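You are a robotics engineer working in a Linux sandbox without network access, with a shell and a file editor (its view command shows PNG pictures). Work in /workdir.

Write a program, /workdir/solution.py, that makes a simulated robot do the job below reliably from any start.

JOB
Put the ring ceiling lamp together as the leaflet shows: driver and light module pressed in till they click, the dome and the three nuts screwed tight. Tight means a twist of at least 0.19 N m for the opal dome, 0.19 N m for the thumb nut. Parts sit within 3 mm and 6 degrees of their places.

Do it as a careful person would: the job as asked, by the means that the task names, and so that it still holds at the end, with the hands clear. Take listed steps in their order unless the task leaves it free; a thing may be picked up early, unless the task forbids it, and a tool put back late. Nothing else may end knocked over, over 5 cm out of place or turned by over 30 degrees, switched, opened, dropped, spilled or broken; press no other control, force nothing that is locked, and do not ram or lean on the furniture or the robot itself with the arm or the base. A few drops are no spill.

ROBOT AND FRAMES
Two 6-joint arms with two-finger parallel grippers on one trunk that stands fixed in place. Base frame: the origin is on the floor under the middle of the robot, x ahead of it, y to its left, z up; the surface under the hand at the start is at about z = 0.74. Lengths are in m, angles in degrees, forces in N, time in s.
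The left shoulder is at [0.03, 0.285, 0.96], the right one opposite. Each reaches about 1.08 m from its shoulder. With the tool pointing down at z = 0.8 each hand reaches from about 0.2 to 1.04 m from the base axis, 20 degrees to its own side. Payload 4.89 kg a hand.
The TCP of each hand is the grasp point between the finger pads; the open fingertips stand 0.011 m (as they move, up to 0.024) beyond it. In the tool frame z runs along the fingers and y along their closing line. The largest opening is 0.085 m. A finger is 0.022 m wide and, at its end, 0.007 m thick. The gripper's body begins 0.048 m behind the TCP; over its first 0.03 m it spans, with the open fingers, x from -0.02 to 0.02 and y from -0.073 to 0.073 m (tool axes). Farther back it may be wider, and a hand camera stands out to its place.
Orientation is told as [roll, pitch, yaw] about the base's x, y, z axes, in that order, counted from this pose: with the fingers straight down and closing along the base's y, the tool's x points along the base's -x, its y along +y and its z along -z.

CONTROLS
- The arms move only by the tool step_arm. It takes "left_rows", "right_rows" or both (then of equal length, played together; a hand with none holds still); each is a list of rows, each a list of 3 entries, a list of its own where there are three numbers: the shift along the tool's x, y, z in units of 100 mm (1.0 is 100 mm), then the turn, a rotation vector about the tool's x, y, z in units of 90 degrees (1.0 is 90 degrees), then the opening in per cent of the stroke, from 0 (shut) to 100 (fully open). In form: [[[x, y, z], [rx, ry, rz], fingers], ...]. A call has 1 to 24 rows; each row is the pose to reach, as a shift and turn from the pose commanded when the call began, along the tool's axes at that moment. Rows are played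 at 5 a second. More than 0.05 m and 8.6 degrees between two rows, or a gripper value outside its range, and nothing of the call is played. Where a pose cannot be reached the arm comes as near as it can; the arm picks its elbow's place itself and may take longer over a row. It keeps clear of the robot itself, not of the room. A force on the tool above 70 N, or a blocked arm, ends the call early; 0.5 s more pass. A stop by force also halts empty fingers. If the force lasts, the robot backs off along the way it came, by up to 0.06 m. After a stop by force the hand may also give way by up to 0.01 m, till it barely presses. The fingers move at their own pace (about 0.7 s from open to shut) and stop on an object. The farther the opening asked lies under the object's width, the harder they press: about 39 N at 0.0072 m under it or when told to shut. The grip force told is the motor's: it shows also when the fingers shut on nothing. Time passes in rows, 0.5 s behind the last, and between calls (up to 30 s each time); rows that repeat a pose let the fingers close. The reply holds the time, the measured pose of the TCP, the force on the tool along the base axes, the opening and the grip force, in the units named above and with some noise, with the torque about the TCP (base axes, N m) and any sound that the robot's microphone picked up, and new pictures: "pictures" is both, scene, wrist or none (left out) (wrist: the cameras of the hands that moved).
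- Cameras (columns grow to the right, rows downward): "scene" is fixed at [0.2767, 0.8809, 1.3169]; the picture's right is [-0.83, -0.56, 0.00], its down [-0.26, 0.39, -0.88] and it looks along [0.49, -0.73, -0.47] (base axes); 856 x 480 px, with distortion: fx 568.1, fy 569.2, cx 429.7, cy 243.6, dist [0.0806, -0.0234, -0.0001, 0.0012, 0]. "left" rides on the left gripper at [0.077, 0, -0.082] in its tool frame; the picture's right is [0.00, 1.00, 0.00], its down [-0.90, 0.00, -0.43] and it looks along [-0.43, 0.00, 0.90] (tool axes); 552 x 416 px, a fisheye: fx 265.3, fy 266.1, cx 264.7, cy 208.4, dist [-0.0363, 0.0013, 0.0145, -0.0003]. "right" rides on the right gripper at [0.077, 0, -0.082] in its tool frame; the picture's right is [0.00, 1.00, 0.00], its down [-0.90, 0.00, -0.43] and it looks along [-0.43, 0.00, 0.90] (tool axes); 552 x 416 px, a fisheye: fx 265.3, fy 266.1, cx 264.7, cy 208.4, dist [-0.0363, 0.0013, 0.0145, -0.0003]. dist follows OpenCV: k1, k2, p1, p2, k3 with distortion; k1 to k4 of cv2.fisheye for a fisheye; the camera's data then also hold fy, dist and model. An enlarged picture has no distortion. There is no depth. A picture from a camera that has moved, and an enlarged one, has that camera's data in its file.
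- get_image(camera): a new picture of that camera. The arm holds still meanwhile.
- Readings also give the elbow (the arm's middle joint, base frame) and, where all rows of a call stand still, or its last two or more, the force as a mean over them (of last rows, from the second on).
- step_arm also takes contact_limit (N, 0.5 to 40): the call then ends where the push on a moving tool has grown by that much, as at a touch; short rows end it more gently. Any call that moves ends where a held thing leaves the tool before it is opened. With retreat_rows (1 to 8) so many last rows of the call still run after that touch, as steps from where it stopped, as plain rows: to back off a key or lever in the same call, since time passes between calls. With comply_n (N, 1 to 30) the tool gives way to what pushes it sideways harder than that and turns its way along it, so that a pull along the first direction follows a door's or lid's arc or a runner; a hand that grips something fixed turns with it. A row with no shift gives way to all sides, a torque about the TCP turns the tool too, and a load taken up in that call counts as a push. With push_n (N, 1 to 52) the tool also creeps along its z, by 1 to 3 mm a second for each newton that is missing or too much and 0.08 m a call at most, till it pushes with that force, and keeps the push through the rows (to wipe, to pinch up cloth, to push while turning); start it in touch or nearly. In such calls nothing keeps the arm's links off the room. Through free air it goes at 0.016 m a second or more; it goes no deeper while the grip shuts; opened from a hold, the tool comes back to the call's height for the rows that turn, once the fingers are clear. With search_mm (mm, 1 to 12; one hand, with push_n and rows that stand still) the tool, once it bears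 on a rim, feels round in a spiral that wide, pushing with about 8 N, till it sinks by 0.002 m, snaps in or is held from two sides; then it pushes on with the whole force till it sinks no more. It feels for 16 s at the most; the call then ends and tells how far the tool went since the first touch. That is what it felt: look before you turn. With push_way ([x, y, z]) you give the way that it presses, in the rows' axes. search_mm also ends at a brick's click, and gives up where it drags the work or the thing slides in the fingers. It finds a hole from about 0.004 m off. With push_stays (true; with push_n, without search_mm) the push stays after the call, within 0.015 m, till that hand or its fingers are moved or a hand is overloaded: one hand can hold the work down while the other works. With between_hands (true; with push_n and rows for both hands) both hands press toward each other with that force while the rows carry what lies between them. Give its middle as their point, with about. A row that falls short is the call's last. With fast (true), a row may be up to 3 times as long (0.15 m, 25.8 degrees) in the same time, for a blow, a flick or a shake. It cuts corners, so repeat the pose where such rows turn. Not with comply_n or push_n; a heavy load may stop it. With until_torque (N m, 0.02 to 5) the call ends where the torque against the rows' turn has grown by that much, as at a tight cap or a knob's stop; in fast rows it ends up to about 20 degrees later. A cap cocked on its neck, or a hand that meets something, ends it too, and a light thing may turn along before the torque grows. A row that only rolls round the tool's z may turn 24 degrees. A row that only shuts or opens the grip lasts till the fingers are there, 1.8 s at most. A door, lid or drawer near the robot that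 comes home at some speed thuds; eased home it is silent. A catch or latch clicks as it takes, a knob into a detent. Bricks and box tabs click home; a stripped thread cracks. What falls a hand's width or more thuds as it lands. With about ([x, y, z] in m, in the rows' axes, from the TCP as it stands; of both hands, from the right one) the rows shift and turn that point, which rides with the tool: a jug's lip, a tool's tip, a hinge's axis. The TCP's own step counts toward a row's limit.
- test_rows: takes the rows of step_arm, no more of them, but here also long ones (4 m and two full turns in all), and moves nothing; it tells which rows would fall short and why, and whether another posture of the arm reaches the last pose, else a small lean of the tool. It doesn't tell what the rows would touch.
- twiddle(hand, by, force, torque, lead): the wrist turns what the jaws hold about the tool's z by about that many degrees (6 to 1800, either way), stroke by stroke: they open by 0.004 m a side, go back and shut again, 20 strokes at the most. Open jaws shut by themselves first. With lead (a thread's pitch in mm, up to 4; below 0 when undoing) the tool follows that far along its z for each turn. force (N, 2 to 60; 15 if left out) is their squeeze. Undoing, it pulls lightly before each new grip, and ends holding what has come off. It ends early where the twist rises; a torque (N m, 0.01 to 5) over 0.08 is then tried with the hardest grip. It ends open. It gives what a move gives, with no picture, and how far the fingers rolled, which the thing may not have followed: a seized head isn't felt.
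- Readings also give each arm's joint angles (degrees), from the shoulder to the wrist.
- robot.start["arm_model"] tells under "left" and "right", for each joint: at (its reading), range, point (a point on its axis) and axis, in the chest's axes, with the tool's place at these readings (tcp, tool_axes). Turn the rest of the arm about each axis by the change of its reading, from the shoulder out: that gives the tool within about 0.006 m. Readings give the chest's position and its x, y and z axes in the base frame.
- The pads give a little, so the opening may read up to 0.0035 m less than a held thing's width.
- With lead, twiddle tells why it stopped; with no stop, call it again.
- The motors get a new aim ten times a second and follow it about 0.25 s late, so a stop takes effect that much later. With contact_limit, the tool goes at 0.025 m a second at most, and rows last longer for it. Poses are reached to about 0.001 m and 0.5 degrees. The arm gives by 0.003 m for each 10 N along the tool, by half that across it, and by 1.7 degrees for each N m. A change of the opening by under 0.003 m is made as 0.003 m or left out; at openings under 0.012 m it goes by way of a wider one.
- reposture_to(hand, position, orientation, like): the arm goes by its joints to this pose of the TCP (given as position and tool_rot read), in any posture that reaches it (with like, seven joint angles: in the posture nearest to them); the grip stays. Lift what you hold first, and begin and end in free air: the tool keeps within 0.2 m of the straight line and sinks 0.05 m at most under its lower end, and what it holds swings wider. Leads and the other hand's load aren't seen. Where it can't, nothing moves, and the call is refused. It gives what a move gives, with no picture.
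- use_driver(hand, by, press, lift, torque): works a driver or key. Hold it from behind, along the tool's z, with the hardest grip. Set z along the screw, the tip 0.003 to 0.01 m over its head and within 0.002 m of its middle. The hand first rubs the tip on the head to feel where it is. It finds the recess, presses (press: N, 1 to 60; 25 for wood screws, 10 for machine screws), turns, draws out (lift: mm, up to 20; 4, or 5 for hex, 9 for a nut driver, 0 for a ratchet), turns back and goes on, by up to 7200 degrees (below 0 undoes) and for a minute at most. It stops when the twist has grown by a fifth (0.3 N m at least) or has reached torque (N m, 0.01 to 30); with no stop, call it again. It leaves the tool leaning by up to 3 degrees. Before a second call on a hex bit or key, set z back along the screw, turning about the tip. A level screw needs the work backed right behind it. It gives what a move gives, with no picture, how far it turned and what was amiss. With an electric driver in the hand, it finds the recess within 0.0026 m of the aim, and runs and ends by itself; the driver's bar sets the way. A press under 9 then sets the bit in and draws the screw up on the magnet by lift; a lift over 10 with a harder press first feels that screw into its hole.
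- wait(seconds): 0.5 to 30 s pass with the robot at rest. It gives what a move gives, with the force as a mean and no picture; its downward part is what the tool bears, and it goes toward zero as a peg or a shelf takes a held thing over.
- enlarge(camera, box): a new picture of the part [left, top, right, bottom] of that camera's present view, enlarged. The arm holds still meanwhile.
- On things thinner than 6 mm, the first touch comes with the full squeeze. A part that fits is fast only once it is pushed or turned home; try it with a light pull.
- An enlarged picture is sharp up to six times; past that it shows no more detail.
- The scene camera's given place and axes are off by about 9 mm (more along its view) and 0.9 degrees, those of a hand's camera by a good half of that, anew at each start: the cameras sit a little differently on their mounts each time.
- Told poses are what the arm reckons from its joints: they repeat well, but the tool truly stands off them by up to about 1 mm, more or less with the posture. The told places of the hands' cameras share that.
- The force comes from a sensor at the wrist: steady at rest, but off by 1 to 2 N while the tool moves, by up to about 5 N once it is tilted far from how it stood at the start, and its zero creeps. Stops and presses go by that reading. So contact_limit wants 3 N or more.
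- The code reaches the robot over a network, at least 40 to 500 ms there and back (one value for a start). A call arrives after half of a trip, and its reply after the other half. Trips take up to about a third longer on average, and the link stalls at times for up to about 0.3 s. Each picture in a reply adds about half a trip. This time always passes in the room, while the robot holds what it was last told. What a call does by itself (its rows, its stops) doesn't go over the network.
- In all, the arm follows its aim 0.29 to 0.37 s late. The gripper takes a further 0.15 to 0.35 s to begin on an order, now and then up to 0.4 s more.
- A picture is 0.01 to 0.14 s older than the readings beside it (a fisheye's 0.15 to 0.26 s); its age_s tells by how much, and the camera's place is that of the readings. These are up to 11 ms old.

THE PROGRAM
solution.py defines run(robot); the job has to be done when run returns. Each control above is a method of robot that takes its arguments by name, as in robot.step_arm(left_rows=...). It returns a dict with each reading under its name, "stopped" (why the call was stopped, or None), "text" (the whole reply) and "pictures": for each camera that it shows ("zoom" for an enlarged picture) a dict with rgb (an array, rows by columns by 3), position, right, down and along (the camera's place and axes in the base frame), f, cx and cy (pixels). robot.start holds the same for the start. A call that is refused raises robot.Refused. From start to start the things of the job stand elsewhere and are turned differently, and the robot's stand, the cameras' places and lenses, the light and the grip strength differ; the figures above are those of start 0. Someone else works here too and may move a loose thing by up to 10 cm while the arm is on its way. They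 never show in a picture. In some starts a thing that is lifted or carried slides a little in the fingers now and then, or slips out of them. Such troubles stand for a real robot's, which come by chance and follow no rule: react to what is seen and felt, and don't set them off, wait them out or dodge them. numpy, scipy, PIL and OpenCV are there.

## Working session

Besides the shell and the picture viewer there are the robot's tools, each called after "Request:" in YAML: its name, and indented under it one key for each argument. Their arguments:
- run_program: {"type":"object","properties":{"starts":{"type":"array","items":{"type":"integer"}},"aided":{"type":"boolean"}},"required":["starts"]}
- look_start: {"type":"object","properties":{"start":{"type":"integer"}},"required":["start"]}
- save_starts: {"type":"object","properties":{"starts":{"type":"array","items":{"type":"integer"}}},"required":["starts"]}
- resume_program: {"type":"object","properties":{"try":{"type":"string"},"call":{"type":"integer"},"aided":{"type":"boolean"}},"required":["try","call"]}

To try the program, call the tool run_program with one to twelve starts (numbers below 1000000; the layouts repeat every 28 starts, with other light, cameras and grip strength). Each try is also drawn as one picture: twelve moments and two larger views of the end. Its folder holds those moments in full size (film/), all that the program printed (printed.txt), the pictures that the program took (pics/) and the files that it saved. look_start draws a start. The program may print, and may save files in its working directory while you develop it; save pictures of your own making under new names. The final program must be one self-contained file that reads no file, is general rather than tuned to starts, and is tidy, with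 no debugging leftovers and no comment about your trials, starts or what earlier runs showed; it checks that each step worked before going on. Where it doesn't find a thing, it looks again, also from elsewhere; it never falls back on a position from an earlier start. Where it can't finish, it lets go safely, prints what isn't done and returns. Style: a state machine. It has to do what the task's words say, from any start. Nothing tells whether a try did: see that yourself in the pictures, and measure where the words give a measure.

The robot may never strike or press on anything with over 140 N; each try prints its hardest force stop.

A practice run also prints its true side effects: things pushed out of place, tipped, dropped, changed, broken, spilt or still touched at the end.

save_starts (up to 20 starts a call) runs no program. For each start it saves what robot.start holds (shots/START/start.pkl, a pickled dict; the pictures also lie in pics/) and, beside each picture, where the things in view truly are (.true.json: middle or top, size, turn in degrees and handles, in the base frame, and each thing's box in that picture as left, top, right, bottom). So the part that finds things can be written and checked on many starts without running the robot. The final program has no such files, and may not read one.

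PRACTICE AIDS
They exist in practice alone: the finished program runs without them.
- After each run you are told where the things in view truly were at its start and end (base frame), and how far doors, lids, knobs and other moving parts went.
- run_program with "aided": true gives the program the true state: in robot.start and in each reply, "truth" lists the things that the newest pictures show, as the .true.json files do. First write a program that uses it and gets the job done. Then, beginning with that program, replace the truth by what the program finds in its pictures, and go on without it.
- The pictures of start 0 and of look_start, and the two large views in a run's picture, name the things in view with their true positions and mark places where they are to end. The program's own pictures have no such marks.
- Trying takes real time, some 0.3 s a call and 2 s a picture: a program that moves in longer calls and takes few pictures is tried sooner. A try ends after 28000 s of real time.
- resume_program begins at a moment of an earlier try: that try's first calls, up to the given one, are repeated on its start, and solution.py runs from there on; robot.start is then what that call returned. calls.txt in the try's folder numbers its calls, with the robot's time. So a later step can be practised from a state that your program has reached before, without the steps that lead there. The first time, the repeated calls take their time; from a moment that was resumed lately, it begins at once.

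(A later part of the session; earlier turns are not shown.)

```bash
cd /workdir; cat src/g_job.py
```

```text
# ---------------------------------------------------------------------------------------------
# The state machine
# ---------------------------------------------------------------------------------------------

class State(enum.Enum):
    """Each state is named after the method of Job that does its work and returns the next state."""
    SURVEY = enum.auto()        # look over the table
    CALIBRATE = enum.auto()     # find where the cameras sit on the hands
    SEARCH = enum.auto()        # look in and around the lamp for a part that has fallen
    CHOOSE = enum.auto()        # decide which thing to handle next
    DRAW_LAMP = enum.auto()     # slide the lamp to within reach
    LOOK = enum.auto()          # make sure of a thing from close by
    CIRCLE = enum.auto()        # see from three sides how a wheel lies that isn't flat on the table
    PICK = enum.auto()          # grip it and lift it
    SET_DOWN = enum.auto()      # stand it on a free place
    ALIGN = enum.auto()         # bring it over its seat
    LOWER = enum.auto()         # lower it until it rests
    PRESS = enum.auto()         # press it till it clicks
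    TURN = enum.auto()          # screw it in by one stroke
    REGRIP = enum.auto()        # let go, roll the wrist back and grip again
    TIGHTEN = enum.auto()       # screw it to its torque
    RELEASE = enum.auto()       # let go and draw the hand out
    INSPECT = enum.auto()       # find the lamp and see that the part sits
    RECOVER = enum.auto()       # get clear after a move was stopped
    GIVE_UP = enum.auto()       # stand a held thing on a free place
    PUT_DOWN = enum.auto()      # failing that, lower it where it is and let go
    FINISH = enum.auto()        # take the hands away
    END = enum.auto()


# How often a state may be entered for one step, and which state follows it when one of its moves fails.
PATIENCE = collections.defaultdict(lambda: 40, {State.SURVEY: 6, State.CALIBRATE: 6, State.DRAW_LAMP: 6,
                                                State.SET_DOWN: 14, State.LOWER: 8, State.PRESS: 4, State.RECOVER: 8})
ON_FAILURE = collections.defaultdict(lambda: State.RECOVER, {State.GIVE_UP: State.PUT_DOWN,
                                                             State.PUT_DOWN: State.FINISH, State.FINISH: State.END})

# Where the TCP goes to look over the table, and how far it leans outward there.
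OUTLOOKS = [("left", (0.55, 0.42, 1.08), 0), ("left", (0.82, 0.36, 1.03), 10), ("left", (0.8, 0.03, 1.03), 12),
            ("left", (0.6, -0.12, 1.05), 8)]
MORE_OUTLOOKS = [("left", (0.5, 0.1, 1.05), 0), ("left", (0.75, 0.65, 1.0), 10), ("left", (0.85, 0.2, 0.98), 20),
                 ("right", (0.85, -0.15, 0.98), 20), ("right", (0.6, -0.35, 1.05), 0)]
AROUND = (0.0, 100.0, -100.0)       # how far the hand is turned aside to see a thing from three sides


class Job:
    """Builds the lamp. A state that is entered too often for one step ends the job."""

    def __init__(self, robot):
        self.robot = robot
        self.left, self.right = Hand(robot, "left"), Hand(robot, "right")
        self.hand = self.left               # the hand at work
        self.bench = Bench(self.left.shoulder)
        self.done = 0                       # how many steps are done
        self.thing = None                   # the thing being handled
        self.aside = False                  # whether it is only to be moved out of the way
        self.grasp = None                   # how it is gripped
        self.held = None                    # its pose in the tool frame, while it is gripped
        self.target = None                  # the tool's pose with the part in its seat
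        self.begin_step()

    def begin_step(self):
        self.visits = collections.Counter()
        self.surveys = 0                    # how often the table was searched for this step's part
        self.brought = False                # whether the part was carried over the lamp
        self.misses = 0                     # how often it would not go in from this grip
        self.placed = False                 # whether it was left in the lamp
        self.fixed = False                  # whether it has clicked or is tight
        self.turned = 0.0                   # how far it is screwed in
        self.snug = False                   # whether its thread has begun to resist
        self.lost = None                    # a thing that has left the fingers, and where it did so
        self.tried = []                     # the grasps that were tried in the lamp

    def run(self, state=State.SURVEY):
        while state is not State.END:
            self.visits[state] += 1
            if self.visits[state] > PATIENCE[state]:
                state = State.GIVE_UP
            state = self.enter(state)
        if self.done < len(STEPS):
            print("Not done:", ", ".join(step.shape.name for step in STEPS[self.done:]))

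    def enter(self, state):
        try:
            return getattr(self, state.name.lower())()
        except (Stopped, self.robot.Refused):
            return ON_FAILURE[state]

    @property
    def step(self):
        return STEPS[self.done]

    @property
    def missing(self):
        """The shapes that are still on the table."""
        shapes = [CANOPY] * (self.bench.lamp is None) + [step.shape for step in STEPS[self.done:]]
        return list(dict.fromkeys(shapes))

    @property
    def ceiling(self):
        return self.bench.table + TRAVEL

    def candidates(self, shape):
        """The things that may be of this shape; each survey in vain lets less likely ones in."""
        return self.bench.candidates(shape, -0.3 - 0.3 * self.surveys)

    # Moves and looks that several states share ------------------------------------------------

    def travel(self, hand, target):
        """Goes up, across and down."""
        way = [hand.aim.at_height(self.ceiling)] * bool(hand.aim.p[2] < self.ceiling - 0.005)
        way += [target.at_height(self.ceiling)] * bool(target.p[2] < self.ceiling - 0.005)
        hand.move(*way, target)

    def park(self, hand):
        if not hand.parked:
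            self.travel(hand, tool_pose([0.42, 0.6 * hand.side, 1.08], 0.0))
            hand.parked = True

    def use(self, hand):
        """Takes the other hand out of the way."""
        self.park(self.right if hand is self.left else self.left)
        self.hand = hand
        return hand

    def look_from(self, hand, pose, points=None):
        if hand.aim.p[2] < self.ceiling - 0.005:
            hand.move(hand.aim.at_height(self.ceiling))
        if self.held is None:
            hand.asked = STROKE
        self.travel(hand, pose)
        return hand.view(points)

    def measure_hold(self):
        """Sees how the thing sits in the fingers."""
        hand, shape = self.hand, self.thing.shape
        if not hand.laden:
            raise Stopped
        view = hand.view(None if shape.wheel else (hand.pose @ self.held).out(shape.bounds(0.008)))
        found = spot_held(view, shape, self.held)
        if found.share > 0.5:
            self.held = view.tool.inverse() @ found.pose

    def let_go(self, slack):
        hand = self.hand
        hand.fingers(max(hand.opening, self.grasp.width) + slack)
        self.held = None

    def nearer(self, thing):
        """The hand that is to look at the thing."""
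        left, right = (apart(thing.pose.p, hand.shoulder) for hand in (self.left, self.right))
        return self.left if left < max(0.97, right + 0.2) else self.right

    def accept(self, found):
        """Takes the fit for the thing if it is good enough; gives the state that follows."""
        bench, thing = self.bench, self.thing
        thing.sure = found.share > found.shape.proof - 0.025 * self.surveys
        if not thing.sure:
            thing.failed_looks += 1
            return State.CHOOSE
        thing.shape, thing.pose, thing.quality = found.shape, found.pose, max(thing.quality, 0.0)
        bench.things = [other for other in bench.things if not (other is thing or thing.shape.wheel and other.is_at(thing))]
        bench.things.append(thing)
        self.aside |= bench.perched(thing)
        wanted = thing.shape.part is self.step.shape and not (thing.shape is PLATE and bench.lying_on(thing))
        return State.PICK if wanted or self.aside else State.CHOOSE

    def find_lamp(self, view, reach, steps):
        """The lamp's pose from the parts on it, made exact by its studs' bare ends; None if it isn't there.

        Only the clip tells the thirds of a turn apart; without it the lamp is taken to have turned least.
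        """
        lamp, before = Lamp(STEPS[:steps]), self.bench.lamp.pose
        others = [(self.thing.shape, view.tool @ self.held)] if self.held else []
        rough = spot(view, lamp, before, reach, others, turned=reach > 0.02, rise=0.0001)
        turned = rough.pose.yaw - before.yaw
        pose = rough.pose.turned((wrap(turned, 120.0) - turned) * UP)
        if steps < 2:
            pose = clip_turn(view, pose, others)
        if lamp.studs.studs:
            exact = fit([view], lamp.studs, pose, [0.001, 0.001, 0.0001, 0.02, 0.02, 0.7], others,
                        windows=(0.0015, 0.001, 0.0007))
            if rough.share > 0.4 and exact.share > 0.6:
                return self.bench.standing(exact.pose)
        return self.bench.standing(pose) if rough.share > 0.55 else None

    def sits(self, view):
        """Whether the picture shows this step's part in its seat, or resting just above it."""
        step, lamp = self.step, self.bench.lamp
        seat = lamp.pose @ step.seat
        found = spot(view, step.shape, seat, 0.0, [lamp], turned=step.shape is NUT, rise=0.004)
        off, sight = found.pose.p - seat.p, seat.p - view.camera.p
        return (found.share > 0.55 and apart(off, sight * off[2] / sight[2]) < 0.0025 and found.pose.tilt < 5.0
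                and -0.005 < off[2] < step.rest - step.seat.p[2] + 0.005)

    def seating(self, near=None):
        """The tool's pose that has the held part in its seat: the handiest one, or the one next to `near`."""
        hand, step, lamp = self.left, self.step, self.bench.lamp.pose
        seat, poses = lamp @ step.seat, []
        for yaw in step.yaws:
            axes = tool_pose(MIDDLE, lamp.yaw + yaw).R
            tilt = lean_of(axes @ self.held.R[:, 2])
            axes = turn(-tilt * (np.linalg.norm(tilt) > 2.0)) @ axes
            poses.append(Pose(seat.p - axes @ self.held.p, axes))
        if not step.yaws:
            poses = [seat.turned(angle * UP) @ self.held.inverse() for angle in np.arange(0.0, 360.0, step.shape.period)]
        if near:
            return min(poses, key=lambda pose: np.linalg.norm(pose.R - near.R))
        wanted = 150.0 if step.thread else 0.0
        return min(poses, key=lambda pose: abs(hand.roll(pose) - wanted) / 300 + hand.stretch(pose) * 3
                   + 9 * (not hand.reaches(pose.at_height(self.ceiling))))

    def twist(self, angle, pace, **options):
        """Turns the gripped part clockwise about its own axis; tells whether a stop ended the turn."""
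        hand = self.left
        start, part = hand.roll(hand.pose), hand.aim @ self.held
        count = int(np.ceil(abs(angle) / pace))
        poses = [hand.aim.turned(-angle * k / count * part.R[:, 2], part.p) for k in range(1, count + 1)]
        free = hand.play(poses, **options)
        self.turned += start - hand.roll(hand.pose)
        return not free

    # The states -------------------------------------------------------------------------------

    def survey(self):
        self.surveys += 1
        for thing in self.bench.things:
            thing.sure, thing.failed_looks = False, 0
        for name, point, lean in OUTLOOKS + MORE_OUTLOOKS * (self.surveys > 1):
            hand = self.use(getattr(self, name))
            pose = hand.facing(np.array(point), lean, 40.0 * wrap(self.surveys - 1, 3))
            self.bench.note(self.look_from(hand, pose), self.missing)
        if not (self.left.calibrated and self.right.calibrated):
            return State.CALIBRATE
        return State.CHOOSE if self.candidates(self.step.shape) else State.SEARCH

    def calibrate(self):
        hand, shape = (self.right, LARGE_RING) if self.left.calibrated else (self.left, CANOPY)
        thing = next(iter(self.bench.candidates(shape)), None)
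        if thing is None:
            return State.SURVEY
        self.use(hand)
        height, views = (0.19 if shape is CANOPY else 0.21), []
        for aside, lean in ((0.0, 15), (90.0, 0), (-100.0, 0)):
            pose = hand.viewpoint(thing.pose.p, height, aside, lean, -0.03)
            views.append(self.look_from(hand, pose, thing.pose.out(shape.bounds(0.02)) if shape is CANOPY else None))
            if len(views) == 1:
                mount, found = first_sight(views[0], shape, thing.pose, hand.mount)
                if found.share < 0.4:
                    return State.SURVEY
                thing.pose = self.bench.standing(found.pose)
        mount, found = calibrate(views, shape, thing.pose, mount)
        if found.share < 0.55:
            return State.SURVEY
        hand.mount, hand.calibrated = mount, True
        thing.pose, thing.sure = self.bench.standing(found.pose), True
        if shape is not CANOPY:
            return State.CHOOSE
        self.bench = Bench(hand.shoulder, Thing(Lamp([]), clip_turn(views[0], thing.pose), 1.0, True))
        self.surveys = 0
        return State.SURVEY

    def search(self):
        bench, lamp = self.bench, self.bench.lamp
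        self.thing, self.lost = self.lost or Thing(self.step.shape, lamp.pose, 0.0), None
        if self.thing.shape.wheel:
            return State.CHOOSE if self.candidates(self.thing.shape) else State.CIRCLE
        hand = self.use(self.left)
        bench.things = [thing for thing in bench.things if not bench.in_lamp(thing)]
        for aside in AROUND:
            view = self.look_from(hand, hand.viewpoint(lamp.pose.p, 0.2, aside, ahead=0.05))
            strays = Chart(view, bench.table + lamp.shape.floor).strays(self.thing.shape.part, lamp)
            if strays:
                bench.things += strays
                break
        return State.CHOOSE

    def choose(self):
        bench = self.bench
        if self.done == len(STEPS):
            return State.FINISH
        bench.things = [thing for thing in bench.things if any(map(thing.may_be, self.missing))]
        blocking = bench.in_the_way(self.left, STEPS[:self.done + 1])
        if not blocking and bench.lamp_shift().any():
            return State.DRAW_LAMP
        candidates = self.candidates(self.step.shape)
        if not blocking and candidates and self.step.shape is PLATE:
            blocking = bench.lying_on(candidates[0])
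        if not blocking + candidates:
            return State.SURVEY
        self.thing, self.aside = (blocking + candidates)[0], bool(blocking)
        return State.LOOK

    def draw_lamp(self):
< truncated lines 296-316 >
...da other: apart(other.pose.p, thing.pose.p) - (other is thing))
        if thing is None:
            return State.CHOOSE
        shapes, others = [thing.shape], bench.others(thing, sure=True)
        if not thing.shape.wheel:
            view = hand.view(thing.pose.out((DRIVER if thing.shape.colour == GREY else NUT).bounds(0.025)))
            shapes = [shape for shape in self.missing if not shape.wheel and shape.colour == thing.shape.colour]
        place = thing.pose.at_height(bench.table + bench.lamp.shape.floor * bench.in_lamp(thing)).p
        found = identify(view, shapes, place, 0.032 if thing.failed_looks else 0.016, others)
        if thing.sure and thing.shape in ON_SIDE:
            known = spot(view, thing.shape, thing.pose, 0.008, others, turned=False)
            found = known if known.share > found.share - 0.08 else found
        return State.CIRCLE if thing.shape.wheel and found.share < 0.7 else self.accept(found)

    def circle(self):
        bench, thing = self.bench, self.thing
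        hand, place = self.use(self.nearer(thing)), bench.standing(thing.pose).p
        views = [self.look_from(hand, hand.viewpoint(place, 0.24, aside, ahead=0.0)) for aside in AROUND]
        found = spot_askew(views, thing.shape, place, 0.09, bench.others(thing, sure=True))
        if not bench.perched(found):
            found.pose = bench.standing(found.pose)
        return self.accept(found)

    def pick(self):
        bench, thing, cramped = self.bench, self.thing, self.bench.in_lamp(self.thing)
        if cramped:
            grasp = bench.snatch(self.left, thing, self.tried)
        else:
            grasp = bench.plan((self.left, self.right), thing, not self.aside or thing.shape in TIPPED)
        if grasp is None:
            return self.make_room()
        hand, hover = self.use(grasp.hand), (0.1 if cramped else 0.05) * UP
        hand.asked, self.grasp = max(grasp.opening, 0.06), grasp
        self.tried += [grasp] * int(cramped)
        self.travel(hand, grasp.pose.at_height(self.ceiling))
        if Pose(R=grasp.pose.R @ DOWN).tilt > 20.0:
            hand.move(grasp.pose.shifted(hover + 0.02 * UP))
        view = hand.view(None if thing.shape.wheel else thing.pose.out(thing.shape.bounds(0.012)))
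        found = spot(view, thing.shape, thing.pose, 0.005, bench.others(thing, sure=True), turned=False)
        if found.share < 0.5 and found.count > 20:
            thing.sure = False
            return State.LOOK
        grip = grasp.pose
        if found.count > 20:
            grip, thing.pose = grip.shifted((found.pose.p - thing.pose.p) * [1, 1, 0]), found.pose
        hand.asked = grasp.opening
        hand.move(grip.shifted(hover))
        if not hand.go(grip, step=0.005, contact_limit=6):
            thing.sure = False
            return State.LOOK
        hand.settle(grip)
        hand.fingers(0.0)
        if not (hand.holds(grasp.width) or cramped and 0.013 < hand.opening < grasp.width):
            self.let_go(grasp.opening - grasp.width)
            thing.sure = False
            return State.LOOK
        self.held = hand.pose.inverse() @ thing.pose
        bench.things.remove(thing)
        if not bench.perched(thing):
            hand.move(hand.aim.shifted(0.045 * UP), step=0.015)
        elif hand.go(hand.aim.shifted((bench.table + 0.15 - thing.pose.p[2]) * UP), step=0.005, contact_limit=15):
            hand.move(hand.aim.turned(-lean_of(thing.pose.R[:, 2])))
        self.measure_hold()
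        if grasp.final and thing.shape in TIPPED:
            thing.shape, self.held, grasp.final = thing.shape.righted, thing.shape.turned_up(self.held), False
        return State.ALIGN if grasp.final else State.SET_DOWN

    def make_room(self):
        """Chooses what to shift when no hand can get at the thing: its nearest neighbour or the lamp."""
        bench, thing, hands = self.bench, self.thing, (self.left, self.right)
        neighbours = [other for other in bench.likely() if other is not thing]
        if bench.perched(thing):
            thing.failed_looks = 2
            return State.CHOOSE
        if neighbours and bench.with_lamp(bench.lamp.shape).plan(hands, thing, False):
            self.thing = min(neighbours, key=lambda other: apart(other.pose.p, thing.pose.p) - other.shape.radius)
            self.aside = True
            return State.LOOK
        if not bench.uncover(hands, thing):
            thing.failed_looks = 2
        return State.CHOOSE

    def set_down(self):
        hand, bench, thing = self.hand, self.bench, self.thing
        place = bench.free_place(thing, hand, self.left, self.held)
        if place is None:
            return State.PUT_DOWN
        self.travel(hand, bench.raised(hand, place @ self.held.inverse()).shifted(0.02 * UP))
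        self.measure_hold()
        tool = bench.raised(hand, place @ self.held.inverse())
        hand.move(tool.shifted(0.012 * UP))
        if hand.go(tool.shifted(0.004 * UP), step=0.004, contact_limit=4):
            hand.go(tool.shifted(-0.006 * UP), step=0.001, contact_limit=4)
        self.let_go(0.016)
        hand.move(hand.aim.shifted(0.03 * UP), step=0.01)
        thing.pose = place
        bench.things.append(thing)
        missed, self.misses, self.brought = self.misses, 0, False
        return State.INSPECT if missed else State.CHOOSE

    def align(self):
        hand, bench = self.left, self.bench
        self.target = self.seating()
        if bench.lamp_shift().any() or Pose(R=self.target.R @ DOWN).tilt > 5.0 or self.misses >= 2:
            return State.SET_DOWN
        self.brought = True
        self.travel(hand, self.target.at_height(self.ceiling))
        self.measure_hold()
        self.target = self.seating(self.target)
        if Pose(R=self.target.R @ DOWN).tilt > 5.0:
            return State.SET_DOWN
        if self.step.shape is not PLATE:
            lamp = self.find_lamp(hand.view(), 0.005, self.done)
            if lamp is None:
                return State.INSPECT
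            moved = (bench.lamp.pose @ self.step.seat).inverse() @ lamp @ self.step.seat
            if np.linalg.norm(moved.p) > 0.001 or abs(moved.yaw) > 1.5:
                bench.lamp.pose = lamp
        return State.LOWER

    def lower(self):
        hand, step = self.left, self.step

        def above(foot):
            return self.target.shifted((foot - step.seat.p[2]) * UP)

        def sink(foot, pace):
            """Lets the part find its own way down; tells whether it came that far."""
            return any(hand.go(hand.aim.at_height(above(foot).p[2]), step=pace, contact_limit=8, comply_n=2)
                       for _ in range(2))

        self.target = self.seating(self.target)
        hand.move(self.target.at_height(self.ceiling))
        free = hand.go(above(step.mouth + 0.008), step=0.005, contact_limit=6)
        if free:
            self.measure_hold()
            self.target = self.seating(self.target)
            hand.move(above(step.mouth + 0.004))
            free = sink(max(step.mouth - 0.008, step.rest + 0.002), 0.001)
        if free and step.shape.wheel:
            before = self.held
            self.measure_hold()
            free, self.held = (before.inverse() @ self.held).tilt < 2.5, before
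        if free and (not step.shape.wheel and step.mouth < step.rest + 0.01 or sink(step.rest + 0.002, 0.004)):
            hand.go(hand.aim.at_height(above(step.rest - 0.004).p[2]), step=0.001, contact_limit=6)
        if not step.shape.wheel and above(step.rest + 0.0025).p[2] < hand.pose.p[2] < above(step.mouth + 0.003).p[2]:
            hand.play([hand.aim] * 4, push_n=6, search_mm=3)
            hand.aim, self.fixed = hand.pose, step.clicks and "snap" in hand.reply["text"]
        if not hand.laden:
            raise Stopped
        if hand.pose.p[2] > above(step.rest + 0.0025).p[2]:
            self.misses += 1
            hand.go(hand.aim.at_height(self.ceiling), step=0.005, contact_limit=15, comply_n=2)
            return State.ALIGN
        self.placed = True
        if step.thread:
            axis = self.bench.lamp.pose.out(step.seat.p)
            self.held = hand.pose.inverse() @ Pose(axis).at_height(self.bench.table + step.rest)
            return State.TURN
        return State.PRESS if step.clicks else State.RELEASE

    def press(self):
        hand, step, lamp = self.left, self.step, self.bench.lamp.pose
        top = lamp.out(step.seat.p + (step.shape.height + fingertip(0.0)) * UP)
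        if self.held is None:
            home = min((tool_pose(top, lamp.yaw + yaw) for yaw in WINDOWS), key=lambda pose: abs(hand.roll(pose)))
            hand.fingers(0.0)
            self.travel(hand, home.at_height(self.ceiling))
            hand.go(home.shifted(0.012 * UP), step=0.005, contact_limit=5)
            if hand.go(home.shifted(-0.004 * UP), step=0.002, contact_limit=5):
                self.brought = self.placed = False
                return State.INSPECT
        for push in (20, 26) if self.held else (25, 35):
            hand.play([hand.aim] * 8, push_n=push)
            self.fixed |= "snap" in hand.reply["text"]
            if self.fixed:
                break
        if self.held is None:
            self.fixed |= abs(hand.pose.p[2] - top[2]) < 0.001
            hand.move(hand.aim.at_height(self.ceiling), step=0.02)
            return State.INSPECT
        return State.RELEASE

    def turn(self):
        hand, step = self.left, self.step
        first = self.turned == 0
        angle = min(60 * ((hand.roll(hand.aim) + ROLL) // 60), 120 if first and step.shape is NUT else 300)
        if step.shape is NUT:
            self.snug = self.twist(angle, 8.0 if first else 23.0, push_n=4, until_torque=0.15)
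        else:
            self.snug = self.twist(angle, 8.0, push_n=6, until_torque=0.19)
        if not hand.holds(step.shape.width):
            raise Stopped
        if self.snug and self.turned < 0.6 * step.thread:
            self.twist(10.0, 4.0, push_n=4)
            self.snug = hand.reading("torque")[2] > 0.12
        if self.snug and first:
            self.twist(-min(self.turned + 30, ROLL - hand.roll(hand.aim)), 8.0)
            self.turned, self.snug, self.placed = 0.0, False, False
            self.misses += 1
            hand.go(hand.aim.at_height(self.ceiling), step=0.002, contact_limit=6)
            return State.ALIGN
        return State.REGRIP if self.turned < 1.5 * step.thread else State.RELEASE

    def regrip(self):
        hand, step, lamp = self.left, self.step, self.bench.lamp.pose
        shape = step.shape
        foot = np.interp(self.turned, [0.0, step.thread], [step.rest, step.seat.p[2]])
        place = step.seat.at_height(foot + shape.tips + PAD).p
        grasps = [Grasp(hand, pads_at(lamp, place, yaw, 0), shape.width, True) for yaw in step.yaws]
        self.grasp = max(grasps, key=lambda grasp: hand.roll(grasp.pose) - 999 * (not hand.reaches(grasp.pose)))
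        grip = self.grasp.pose
        lift = 0.03 * (shape is DOME) * UP
        if self.held is None:
            hand.asked = shape.width + shape.slack
            self.travel(hand, grip.at_height(self.ceiling))
        else:
            self.let_go(shape.slack)
            hand.move(hand.aim.shifted(lift), step=0.015)
            angle = hand.roll(grip) - hand.roll(hand.aim)
            count = int(abs(angle) // 23) + 1
            if not hand.play([hand.aim @ Pose(R=spin(-angle * k / count)) for k in range(1, count + 1)]):
                raise Stopped
        if hand.aim.p[2] > grip.p[2] + 0.005:
            hand.move(grip.at_height(hand.aim.p[2]))
            if not hand.go(grip, step=0.005, contact_limit=6):
                raise Stopped
        hand.settle(grip)
        hand.fingers(0.0)
        self.held = Pose([0.0, 0.0, shape.tips + fingertip(shape.width)], DOWN)
        if not hand.holds(shape.width):
            return State.RELEASE
        return State.TIGHTEN if self.snug else State.TURN

    def tighten(self):
        """A stop by torque backs the hand off a little, so the last of the twist is given without one."""
        step = self.step
        self.snug = self.twist(45.0, 3.0, push_n=5, until_torque=step.torque)
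        if not self.snug:
            return State.REGRIP
        self.twist(*((80.0, 16.0) if step.shape is NUT else (10.0, 4.0)), push_n=5)
        self.fixed = True
        return State.RELEASE

    def release(self):
        self.let_go(self.step.shape.slack)
        self.left.move(self.left.aim.at_height(self.ceiling), step=0.015)
        return State.INSPECT

    def inspect(self):
        hand, bench, step = self.use(self.left), self.bench, self.step
        steps = self.done + self.placed
        for attempt in range(4):
            pose = hand.viewpoint(bench.lamp.pose.p, 0.21 + 0.03 * attempt, 45.0 * wrap(attempt, 3))
            view = self.look_from(hand, pose, bench.lamp.pose.out(Lamp(STEPS[:steps]).bounds(0.004)))
            lamp = self.find_lamp(view, 0.005, steps)
            if lamp:
                break
            bench.lamp.pose = self.find_lamp(hand.view(), 0.12, steps) or bench.lamp.pose
        else:
            return State.GIVE_UP
        bench.lamp.pose = lamp
        if self.held:
            return State.ALIGN
        self.placed = self.brought and self.sits(view)
        if not self.placed:
            fallen = self.brought or self.lost
            self.brought, self.fixed, self.turned, self.misses = False, False, 0.0, 0
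            return State.SEARCH if fallen else State.CHOOSE
        if (step.clicks or step.thread) and not self.fixed:
            return State.PRESS if step.clicks else State.REGRIP
        self.done += 1
        bench.lamp.shape = Lamp(STEPS[:self.done])
        self.begin_step()
        return State.CHOOSE

    def recover(self):
        hand, bench = self.hand, self.bench
        hand.rest()
        hand.aim, lost = hand.pose, self.held and not hand.laden
        if lost:
            self.lost = Thing(self.thing.shape, bench.standing(hand.pose @ self.held), 0.0)
        if self.held and (self.placed or lost):
            self.let_go(self.thing.shape.slack)
        if hand.aim.p[2] < self.ceiling:
            hand.go(hand.aim.at_height(self.ceiling), step=0.005, contact_limit=15)
        if self.held:
            return State.ALIGN if self.grasp.final else State.SET_DOWN
        if lost:
            bench.note(self.look_from(hand, hand.viewpoint(self.lost.pose.p, 0.24)), self.missing)
        return State.INSPECT if bench.lamp else State.SURVEY

    def give_up(self):
        if self.held and not self.placed:
            self.set_down()
        return State.PUT_DOWN

    def put_down(self):
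        if self.held:
            self.hand.go(self.hand.aim.at_height(self.bench.table), step=0.004, contact_limit=5)
            self.let_go(self.thing.shape.slack)
        return State.FINISH

    def finish(self):
        for hand in (self.hand, self.left, self.right):
            self.park(hand)
        return State.END


def run(robot):
    Job(robot).run()
```

View /workdir/runs/036_start149/film.png

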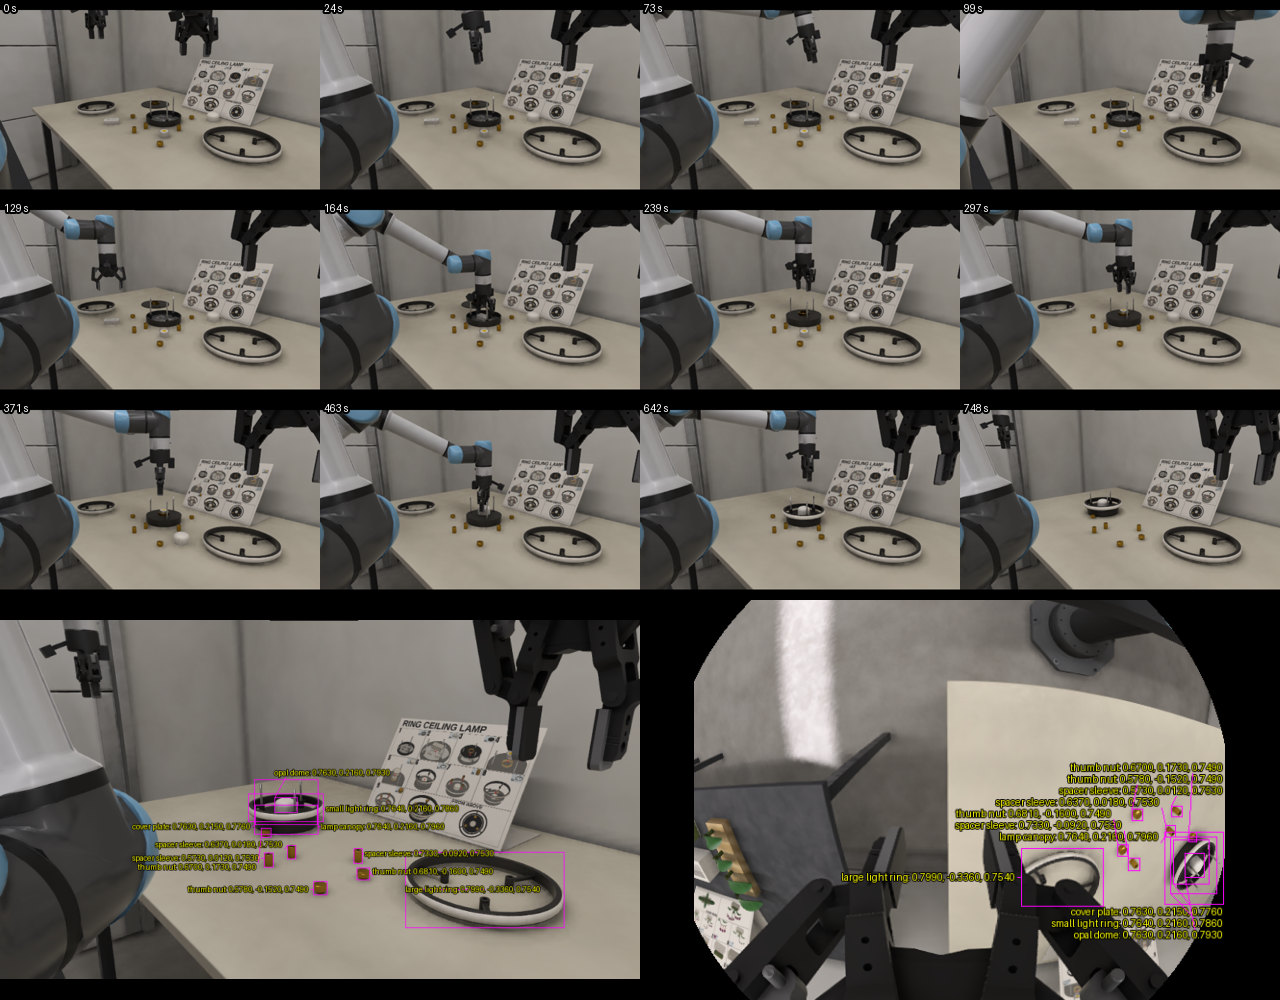

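```bash
cd /workdir; sed -n 292,320p src/g_job.py; cat src/f_bench.py
```

```text
        self.thing, self.aside = (blocking + candidates)[0], bool(blocking)
        return State.LOOK

    def draw_lamp(self):
        hand, lamp, shift = self.use(self.left), self.bench.lamp, self.bench.lamp_shift()
        shift, self.bench.goal = unit(shift) * min(np.linalg.norm(shift), 0.07), None
        stud = max(lamp.pose.out(lamp.shape.studs.studs), key=lambda point: point @ shift)
        grip = hand.facing(stud + (STUD_TOP - 0.008 + fingertip(2 * STUD_RADIUS)) * UP, 0, 90.0)
        hand.asked = 0.04
        self.travel(hand, grip.at_height(self.ceiling))
        if hand.go(grip, step=0.005, contact_limit=5):
            hand.fingers(0.0)
            if hand.opening > STUD_RADIUS:
                hand.go(hand.aim.shifted(shift), step=0.005)
        hand.fingers(0.04)
        return State.INSPECT

    def look(self):
        bench, thing = self.bench, self.thing
        hand = self.use(self.nearer(thing))
        height, aside = (0.22 if thing.shape.wheel else TRAVEL), 70.0 * thing.failed_looks
        view = self.look_from(hand, hand.viewpoint(thing.pose.p, height, aside))
        bench.note(view, self.missing)
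        thing = self.thing = min((other for other in bench.things if other.is_at(thing)), default=None,
                                 key=lambda other: apart(other.pose.p, thing.pose.p) - (other is thing))
        if thing is None:
            return State.CHOOSE
        shapes, others = [thing.shape], bench.others(thing, sure=True)
        if not thing.shape.wheel:


# ---------------------------------------------------------------------------------------------
# What is known of the table, and where a hand has room on it
# ---------------------------------------------------------------------------------------------

TRAVEL = 0.17       # the TCP's height above the table on its way, with what it holds clear of the studs
FAR_STUD = 0.885    # how far from the left shoulder a stud may stand


class Grasp:
    """How a hand takes a thing, with the pads' place at the origin of `pads`.

    From a `final` grasp the thing can go straight into the lamp.
    """

    def __init__(self, hand, pads, width, final, slack=0.018):
        self.hand, self.width, self.final = hand, width, final
        self.pose = pads.shifted(-pads.R[:, 2] * (fingertip(width) - PAD))
        self.opening = min(width + slack, STROKE)


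def pads_at(pose, place, yaw, tilt):
    """The pose of the pads for a grip on a thing that has this pose."""
    return pose @ tool_pose(place, yaw, tilt * heading(yaw + 90))


class Bench:
    """The table's height, the cells known to be its top, the lamp and the loose things."""

    def __init__(self, shoulder, lamp=None):
        self.shoulder, self.lamp = shoulder, lamp
        self.table = 0.74
        self.top = np.zeros(GRID.shape[:2], bool)
        self.beyond = np.zeros(GRID.shape[:2])
        self.things = []
        self.goal = None            # where the lamp is to go so that a hand can get at a thing

    def standing(self, pose):
        """The pose set upright on the table."""
        return Pose(pose.p, spin(pose.yaw)).at_height(self.table)

    def perched(self, thing):
        """Whether the thing has fallen onto something, and doesn't stand on the table."""
        return bool(thing.pose.p[2] > self.table + 0.004 or thing.pose.tilt > 1.5)

    def in_lamp(self, thing):
        return self.perched(thing) and not thing.shape.wheel

    def others(self, thing=None, sure=False):
        return [other for other in self.things + [self.lamp]
                if other not in (None, thing) and (other.sure or not sure)]

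    def note(self, view, shapes):
        """Takes in a whole picture: which things are gone and which are new."""
        chart = Chart(view, self.table)
        self.things = [thing for thing in self.things if not chart.lacks(thing)]
        for new in chart.things(shapes, self.others(sure=True)):
            same = [thing for thing in self.things if new.is_at(thing)]
            if all(not thing.sure and thing.quality < new.quality for thing in same):
                new.failed_looks = max([thing.failed_looks for thing in same], default=0)
                self.things = [thing for thing in self.things if thing not in same] + [new]
        self.top |= chart.open
        top = self.top.copy()
        for thing in self.others():
            if thing.quality > -0.2:
                top |= hull_mask(thing.pose.out(thing.shape.bounds(0.004)))
        top = ndimage.binary_fill_holes(ndimage.binary_closing(top, iterations=6))
        self.beyond = CELL * (ndimage.distance_transform_edt(~top) - ndimage.distance_transform_edt(top))

    def off_top(self, points):
        """How far the points lie outside the table's free top; less than nothing inside it."""
        return ndimage.map_coordinates(self.beyond, cells_of(points).T[::-1], order=0, mode="nearest")

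    def likely(self, quality=-0.3):
        """The things that are worth a close look."""
        return [thing for thing in self.things if thing.failed_looks < 2 and thing.quality > quality
                and self.off_top(thing.pose.p[None])[0] < 0.02]

    def candidates(self, shape, quality=-0.3):
        """The things that may be of this shape, the likeliest first."""
        return sorted((thing for thing in self.likely(quality) if thing.may_be(shape)),
                      key=lambda thing: thing.failed_looks - thing.sure - thing.quality - 0.4 * (thing.shape is shape))

    def gaps(self, points, without, within=0.09):
        """How far each point is from the nearest thing; all that is not the table's top counts as a steep bank."""
        gaps = 0.5 * (points[:, 2] - self.table) - 0.87 * self.off_top(points)
        for thing in self.others(without):
            local = thing.pose.into(points)
            near = np.hypot(local[:, 0], local[:, 1]) < thing.shape.radius + within
            near &= local[:, 2] < thing.shape.height + 0.09
            for centre, inner, outer, _, high in thing.shape.tubes if near.any() else ():
                off = np.hypot(local[near, 0] - centre[0], local[near, 1] - centre[1])
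                gap = np.maximum(np.maximum(off - outer, inner - off), local[near, 2] - high)
                gaps[near] = np.minimum(gaps[near], gap - 0.004 * (not thing.sure))
        return gaps

    def clearance(self, hand, pose, opening, without):
        """The least room that the hand has at this pose; less than none where it is out of reach."""
        if not (hand.reaches(pose) and hand.reaches(pose.at_height(self.table + TRAVEL))):
            return -np.inf
        points, spare = hand.body(pose, opening)
        if np.min(points[:, 2] - spare) < self.table + 0.001:
            return -np.inf
        return float(np.min(self.gaps(points, without) - spare))

    def grasp(self, hand, thing, pose, final, lean, least):
        """The roomiest grasp of the thing at this pose with the tool leaning so far, if there is one."""
        best, least_cost = None, np.inf
        for place, yaw, tilt, width in thing.shape.grips(final, lean):
            grasp = Grasp(hand, pads_at(pose, place, yaw, tilt), width, final)
            room = self.clearance(hand, grasp.pose, grasp.opening, thing)
            cost = abs(hand.roll(grasp.pose)) / 180 - min(room, 0.016) / 0.008 + 3 * hand.stretch(grasp.pose)
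            if room > least and cost < least_cost:
                best, least_cost = grasp, cost
        return best

    def snatch(self, hand, thing, tried):
        """The best grasp of a thing that lies in the lamp; those like the tried ones come last."""
        best, least_cost = None, np.inf
        for place, yaw, tilt, width in thing.shape.snatches():
            grasp = Grasp(hand, pads_at(thing.pose, place, yaw, tilt), width, False, 0.008)
            room = self.clearance(hand, grasp.pose.shifted(0.001 * UP), grasp.opening, thing)
            cost = (abs(tilt) / 30 + 100 * apart(place, MIDDLE) + abs(wrap(yaw, 90.0)) / 20 - 1000 * min(room, 0.003)
                    + 3 * sum(np.linalg.norm(grasp.pose.R - other.pose.R) < 0.5 for other in tried))
            if room > -0.006 and cost < least_cost:
                best, least_cost = grasp, cost
        return best

    def plan(self, hands, thing, final, margins=(0.004, 0.001)):
        """A final grasp if one is asked for and can be had, else the most upright one of either hand."""
        tries = [(hands[0], True, 0)] * final + [(hand, False, lean) for lean in range(0, 51, 5) for hand in hands]
        for least, (hand, last, lean) in itertools.product(margins, tries):
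            grasp = self.grasp(hand, thing, thing.pose, last, lean, least)
            if grasp:
                return grasp
        return None

    def with_lamp(self, shape, shift=MIDDLE):
        """A bench that bears nothing but the lamp, grown to this shape and shifted."""
        bench = copy.copy(self)
        bench.things, bench.lamp = [], Thing(shape, self.lamp.pose.shifted(shift), 1.0, True)
        return bench

    def lamp_shift(self):
        """How the lamp has to be shifted: to its goal, or just so that all its studs are within reach."""
        if self.goal is not None:
            return self.goal - self.lamp.pose.p
        shifts = lattice(0.12, 0.005)
        spare = 0.005 * np.any(np.abs(shifts) > 0.001, 1)
        studs = self.lamp.pose.out(STUDS) + shifts[:, None] - self.shoulder
        faults = np.maximum(np.hypot(studs[..., 0], studs[..., 1]).max(1) + spare - FAR_STUD, 0)
        return np.round(shifts[np.argmin(20 * faults + np.linalg.norm(shifts, axis=1))], 4)

    def in_path(self, thing, shift):
        """Whether the lamp would run into the thing with this shift."""
        offs = [apart(thing.pose.p, self.lamp.pose.p + shift * t) for t in (0.0, 0.5, 1.0)]
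        return min(offs) < min(offs[0], self.lamp.shape.radius + thing.shape.radius + 0.015)

    def uncover(self, hands, thing):
        """Gives the lamp the nearest goal where it lets a hand get at the thing; tells whether there is one."""
        lamp = self.lamp
        for shift in sorted(lattice(0.15, 0.03), key=np.linalg.norm)[1:]:
            goal = lamp.pose.p + shift
            if (apart(goal, self.shoulder) + STUD_CIRCLE < FAR_STUD and not self.in_path(thing, shift)
                    and self.off_top(goal[None])[0] < -lamp.shape.radius
                    and self.with_lamp(lamp.shape, shift).plan(hands, thing, False, [0.01])):
                self.goal = goal
                return True
        return False

    def in_the_way(self, left, steps):
        """The perched things, those in the lamp's path, and those that the last step's ring would make hard to take."""
        shift, grown = self.lamp_shift(), self.with_lamp(Lamp(steps))
        found = list(filter(self.perched, self.likely()))
        found += [thing for thing in self.likely() if self.in_path(thing, shift)]
        if isinstance(steps[-1].shape, Ring):
            found += [thing for thing in self.likely() if thing.shape.colour == BRASS
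                      and not grown.grasp(left, thing, thing.pose, True, 0, 0.006)]
        return found

    def lying_on(self, plate):
        return [thing for thing in self.likely() if thing is not plate and apart(thing.pose.p, plate.pose.p)
                < plate.shape.radius + thing.shape.radius + 0.01 * (not thing.sure)]

    def raised(self, hand, tool):
        """The tool's pose, raised as far as it takes to keep the gripper off the table."""
        points, spare = gripper_points(hand.opening)
        return tool.shifted(max(self.table + 0.002 - np.min(tool.out(points)[:, 2] - spare), 0.0) * UP)

    def free_place(self, thing, hand, left, held):
        """Where to stand the held thing: a free place from which the left hand can take it well."""
        shape, now = thing.shape, hand.pose @ held
        places = GRID[::8, ::8].reshape(-1, 3) + self.table * UP
        reach = 0.91 if isinstance(shape, Ring) else 0.85 if shape is shape.part else 0.7
        places = places[np.linalg.norm((places - self.shoulder)[:, :2], axis=1) < reach]
        room = self.gaps(places + 0.003 * UP, thing, 0.2) - shape.radius
        for middle in (self.lamp.pose.p, self.lamp.pose.p + self.lamp_shift()):
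            room = np.minimum(room, np.linalg.norm(places - middle, axis=1) - shape.radius - 0.15)
        places, room = places[room > 0.02], room[room > 0.02]
        costs = np.linalg.norm((places - now.p)[:, :2], axis=1) + 5 * np.maximum(0.05 - room, 0)
        opening = min(hand.opening + 0.016, STROKE)
        benches = [self] + [self.with_lamp(Lamp(STEPS))] * (shape.colour == BRASS)
        for place in places[np.argsort(costs)]:
            poses = [Pose(place, spin(now.yaw + angle)) for angle in range(0, 360, 30)]
            for pose in sorted(poses, key=lambda pose: hand.effort(pose @ held.inverse()))[:4]:
                if (self.clearance(hand, self.raised(hand, pose @ held.inverse()), opening, thing) > 0.006
                        and all(bench.grasp(left, thing, pose, True, 0, 0.012) for bench in benches)):
                    return pose
        return None
```

```bash
cd /workdir; for s in 140 141 142 143 144 145 146 147; do echo "== $s"; grep -A14 "X dropped" runs/036_start$s/log.txt | grep -E "X dropped" | cut -c1-150;  grep -A8 "askew" runs/036_start$s/log.txt | grep -E "askew|spot_held|left the tool|CONTACT" | sed -e 's/held (.*//' | cut -c1-130; done
```

```text
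== 140
X dropped large ring f 0.67 off 150
X dropped large ring f 0.29 off 311
     askew large ring (800.1 -27.9 768.4 l16.6,0.0 y28.3) sh 0.82 n 707
     f106 pic598 spot_held large ring (798.9 -31.1 874.0 l0.4,0.9 y29.6) sh 0.71 n 119 
     f107 pic601 spot_held large ring (719.9 -199.0 760.7 l0.0,0.1 y0.1) sh 0.96 n 120 
     c605 l con4 p[596.1, -185.9, 772.1] F[-0.5, -0.4, 1.4] T[0.08, 0.1, 0.02] w10.1 g23 row 9: CONTACT 
     askew large ring (719.9 -200.2 740.5 l3.2,-0.3 y119.6) sh 0.84 n 641
     f111 pic635 spot_held large ring (719.6 -204.5 897.0 l0.7,0.3 y118.4) sh 0.95 n 128 
     f112 pic638 spot_held large ring (719.9 -199.7 758.8 l0.2,0.3 y118.3) sh 0.95 n 128 
     c640 l con4 p[649.0, -96.7, 778.8] F[-0.1, -0.2, -1.2] T[0.32, 0.19, 0.03] w10.1 g23 row 3: CONTACT 
     askew large ring (718.5 -197.9 740.8 l3.3,-0.3 y118.2) sh 0.87 n 639
     f116 pic668 spot_held large ring (716.6 -202.4 896.5 l0.6,0.6 y116.9) sh 0.95 n 128 
     f117 pic671 spot_held large ring (719.4 -201.0 755.3 l-0.1,0.9 y116.8) sh 0.96 n 130 
     c674 l con4 p[650.6, -95.4, 782.5] F[-0.5, -0.5, -1.4] T[0.32, 0.12, 0.04] w10.1 g23 row 3: CONTACT 
     askew large ring (718.4 -199.8 740.8 l3.5,-0.4 y116.7) sh 0.88 n 635
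     f121 pic706 spot_held large ring (716.0 -204.3 896.1 l1.1,0.5 y115.4) sh 0.95 n 128 
     f122 pic709 spot_held large ring (720.1 -199.5 760.6 l-0.0,-0.3 y115.4) sh 0.95 n 128 
     c711 l con4 p[654.8, -92.6, 779.6] F[0.1, -0.1, -1.1] T[0.28, 0.22, 0.02] w10.1 g23 row 3: CONTACT 
     askew large ring (719.2 -198.1 740.7 l3.4,-0.4 y115.1) sh 0.89 n 648
     f126 pic741 spot_held large ring (719.9 -197.0 891.0 l0.6,0.6 y116.5) sh 0.97 n 118 
     f127 pic744 spot_held large ring (639.4 -280.0 759.0 l0.1,0.4 y116.2) sh 0.95 n 118 
     c747 l con4 p[517.4, -257.9, 769.4] F[0.3, 0.1, -1.5] T[0.01, 0.34, 0.01] w9.5 g22 row 8: CONTACT 
== 141
X dropped large ring f 0.19 off 346
X dropped large ring f 0.68 off 123
     askew large ring (704.8 6.5 766.8 l16.1,1.3 y9.2) sh 0.71 n 680
     f091 pic495 spot_held large ring (706.2 2.7 890.0 l0.4,0.2 y10.9) sh 0.93 n 87 
     f092 pic498 spot_held large ring (639.9 -219.3 759.7 l0.3,0.0 y-18.9) sh 0.99 n 87 
     c501 l con4 p[527.1, -167.4, 769.2] F[0.0, 0.1, -2.3] T[0.1, 0.24, -0.01] w9.9 g34 row 9: CONTACT 
== 142
X dropped small ring f 0.31 off 284
X dropped small ring f 0.54 off 136
X dropped large ring f 0.49 off 178
X dropped large ring f 0.47 off 181
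     askew small ring (817.0 278.7 754.4 l-13.5,-2.8 y65.4) sh 0.72 n 670
     f070 pic413 spot_held small ring (815.7 287.1 899.7 l-0.9,-0.0 y65.6) sh 0.87 n 133 
     f071 pic416 spot_held small ring (819.7 440.1 760.2 l0.2,0.2 y65.5) sh 0.87 n 135 
     c419 l con4 p[742.1, 385.2, 769.8] F[-0.9, -0.7, -1.1] T[-0.03, -0.01, 0.0] w11.5 g30 row 8: CONTACT 
     askew large ring (750.4 269.0 789.7 l-25.0,-8.5 y87.1) sh 0.75 n 681
     f119 pic655 spot_held large ring (742.5 290.2 920.8 l-0.8,-0.3 y87.3) sh 0.94 n 102 
     f120 pic658 spot_held large ring (641.1 400.6 760.4 l0.1,-0.0 y117.1) sh 0.96 n 103 
     c661 l con4 p[634.8, 275.6, 770.1] F[-0.6, -0.1, -1.8] T[-0.28, -0.07, 0.01] w11.3 g29 row 9: CONTACT 
     askew large ring (737.2 296.2 763.1 l-11.6,-7.2 y89.5) sh 0.72 n 681
     f127 pic716 spot_held large ring (731.9 304.4 903.4 l-1.0,-0.3 y89.6) sh 0.95 n 100 
     f128 pic719 spot_held large ring (641.3 400.4 759.7 l-0.2,-0.1 y119.2) sh 0.96 n 99 
     c722 l con4 p[639.7, 275.2, 768.5] F[-0.3, -0.4, -0.1] T[-0.16, -0.06, 0.02] w11.3 g29 row 10: CONTACT 
== 143
X dropped large ring f 0.28 off 329
X dropped large ring f 0.15 off 348
     askew large ring (709.7 -181.9 741.7 l1.1,-5.0 y44.5) sh 0.73 n 646
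     f083 pic440 spot_held large ring (712.1 -183.8 891.1 l0.7,0.3 y46.6) sh 0.96 n 100 
     f084 pic443 spot_held large ring (680.7 -239.1 759.8 l0.3,-0.0 y46.7) sh 0.96 n 100 
     c446 l con4 p[658.0, -116.3, 769.6] F[0.2, 0.0, -1.6] T[0.27, 0.03, 0.0] w10.0 g40 row 8: CONTACT 
== 144
X dropped small ring f 0.30 off 268
X dropped small ring f 0.67 off 90
X dropped large ring f 0.71 off 137
X dropped large ring f 0.72 off 117
     askew small ring (791.0 157.1 767.2 l-21.5,-0.9 y39.8) sh 0.74 n 678
     f073 pic447 spot_held small ring (791.1 166.1 879.9 l-0.6,-0.1 y39.6) sh 0.79 n 138 
     f074 pic450 spot_held small ring (639.8 320.2 759.6 l-0.2,-0.2 y39.5) sh 0.91 n 138 
     c454 l con4 p[548.2, 344.1, 769.6] F[-1.0, 0.5, -1.3] T[-0.04, -0.03, -0.02] w10.8 g41 row 8: CONTACT 
     askew large ring (748.4 -53.7 768.4 l14.8,-5.4 y4.0) sh 0.66 n 669
     f126 pic721 spot_held large ring (745.3 -58.3 871.4 l0.9,0.8 y5.5) sh 0.77 n 122 
     f127 pic724 spot_held large ring (599.0 -279.5 760.4 l0.1,0.2 y-24.4) sh 0.97 n 122 
     c727 l con4 p[493.4, -214.6, 777.3] F[-1.3, 2.1, -0.1] T[-0.09, -0.06, 0.02] w10.0 g41 row 8: CONTACT 
     askew large ring (750.3 -44.1 768.7 l14.5,-7.4 y10.5) sh 0.68 n 674
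     f135 pic784 spot_held large ring (747.2 -45.3 870.8 l1.1,0.4 y12.3) sh 0.76 n 111 
     f136 pic787 spot_held large ring (600.5 -279.7 759.1 l0.0,0.3 y-17.3) sh 0.96 n 112 
     c791 l con4 p[487.5, -229.5, 771.1] F[-0.7, 1.9, -1.3] T[-0.15, 0.04, -0.02] w10.0 g40 row 7: CONTACT 
== 145
X dropped small ring f 0.68 off 149
X dropped small ring f 0.86 off 45
X dropped large ring f 0.62 off 154
X dropped large ring f 0.25 off 317
     askew small ring (770.8 194.7 747.9 l-10.1,2.3 y27.8) sh 0.80 n 665
     f087 pic550 spot_held small ring (771.0 203.8 901.7 l-0.3,-0.1 y28.9) sh 0.89 n 135 
     f088 pic553 spot_held small ring (880.0 318.8 759.5 l-0.1,0.1 y29.0) sh 0.90 n 135 
     c557 l con4 p[793.0, 283.9, 769.7] F[0.2, -0.1, -1.0] T[-0.06, 0.19, 0.01] w10.4 g43 row 7: CONTACT 
     askew small ring (785.9 64.8 761.7 l-16.9,-6.4 y22.1) sh 0.73 n 634
     f096 pic612 spot_held small ring (782.2 70.5 874.5 l-0.1,-0.4 y21.5) sh 0.72 n 119 
     f097 pic615 spot_held small ring (919.9 299.8 758.3 l0.1,0.3 y51.0) sh 0.88 n 120 
     c618 l con4 p[933.2, 395.0, 769.2] F[0.3, -0.1, -1.3] T[0.16, 0.13, 0.01] w11.7 g43 row 9: CONTACT 
     askew large ring (714.7 169.2 765.0 l-13.5,-6.6 y49.9) sh 0.73 n 663
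     f141 pic836 spot_held large ring (708.0 180.3 898.8 l-0.7,-0.7 y51.5) sh 0.87 n 119 
     f142 pic839 spot_held large ring (601.4 399.8 760.0 l-0.2,-0.2 y81.3) sh 0.95 n 119 
     c842 l con4 p[570.1, 280.1, 770.6] F[0.4, -0.2, -1.0] T[-0.11, 0.21, 0.01] w9.9 g42 row 9: CONTACT 
== 146
X dropped small ring f 0.65 off 164
X dropped small ring f 0.27 off 218
X dropped large ring f 0.25 off 330
X dropped large ring f 0.18 off 275
     askew small ring (732.2 330.8 748.1 l-8.4,-1.3 y0.5) sh 0.66 n 652
     f046 pic270 spot_held small ring (734.5 337.6 889.4 l-0.3,-0.2 y2.0) sh 0.88 n 130 
     f047 pic273 spot_held small ring (800.2 460.4 760.3 l0.0,-0.0 y1.9) sh 0.93 n 129 
     c276 l con4 p[705.4, 467.1, 768.7] F[0.4, 0.0, 0.9] T[-0.03, 0.11, 0.02] w10.4 g23 row 10: CONTACT 
== 147
X dropped small ring f 0.76 off 72
X dropped small ring f 0.47 off 155
X dropped large ring f 1.00 off 2
X dropped large ring f 0.27 off 238
     askew small ring (737.0 158.7 761.8 l-15.3,-9.4 y31.5) sh 0.78 n 667
     f067 pic429 spot_held small ring (731.5 165.6 874.7 l0.1,-0.5 y30.9) sh 0.79 n 133 
     f068 pic432 spot_held small ring (620.1 380.3 759.7 l-0.1,0.2 y60.7) sh 0.85 n 134 
     c435 l con4 p[618.6, 474.9, 770.5] F[0.8, -1.0, -1.3] T[0.29, 0.1, -0.03] w11.6 g29 row 8: CONTACT 
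     askew small ring (686.2 260.2 748.0 l-10.2,-1.1 y46.5) sh 0.82 n 670
     f076 pic495 spot_held small ring (686.6 261.5 887.5 l-0.5,0.6 y44.9) sh 0.80 n 131 
     f077 pic498 spot_held small ring (619.5 379.8 759.7 l0.1,0.2 y44.7) sh 0.90 n 131 
     c501 l con4 p[526.3, 394.8, 769.5] F[1.2, -0.8, -1.1] T[0.07, 0.32, -0.03] w10.4 g29 row 8: CONTACT 
     askew large ring (745.9 134.3 766.3 l21.5,24.2 y44.9) sh 0.19 n 364
     askew large ring (738.7 122.7 761.6 l10.2,27.1 y19.0) sh 0.18 n 398
     askew large ring (766.5 113.2 813.9 l0.6,-2.4 y32.1) sh 0.52 n 407
     f120 pic756 spot_held large ring (766.2 112.4 895.1 l0.7,2.0 y32.8) sh 0.74 n 92 
     f121 pic759 spot_held large ring (719.8 440.5 759.8 l-0.0,-0.1 y62.7) sh 0.95 n 92 
     c763 l con4 p[663.0, 551.6, 768.2] F[1.0, -0.5, -1.9] T[0.29, 0.33, -0.06] w10.0 g29 row 9: CONTACT 
```

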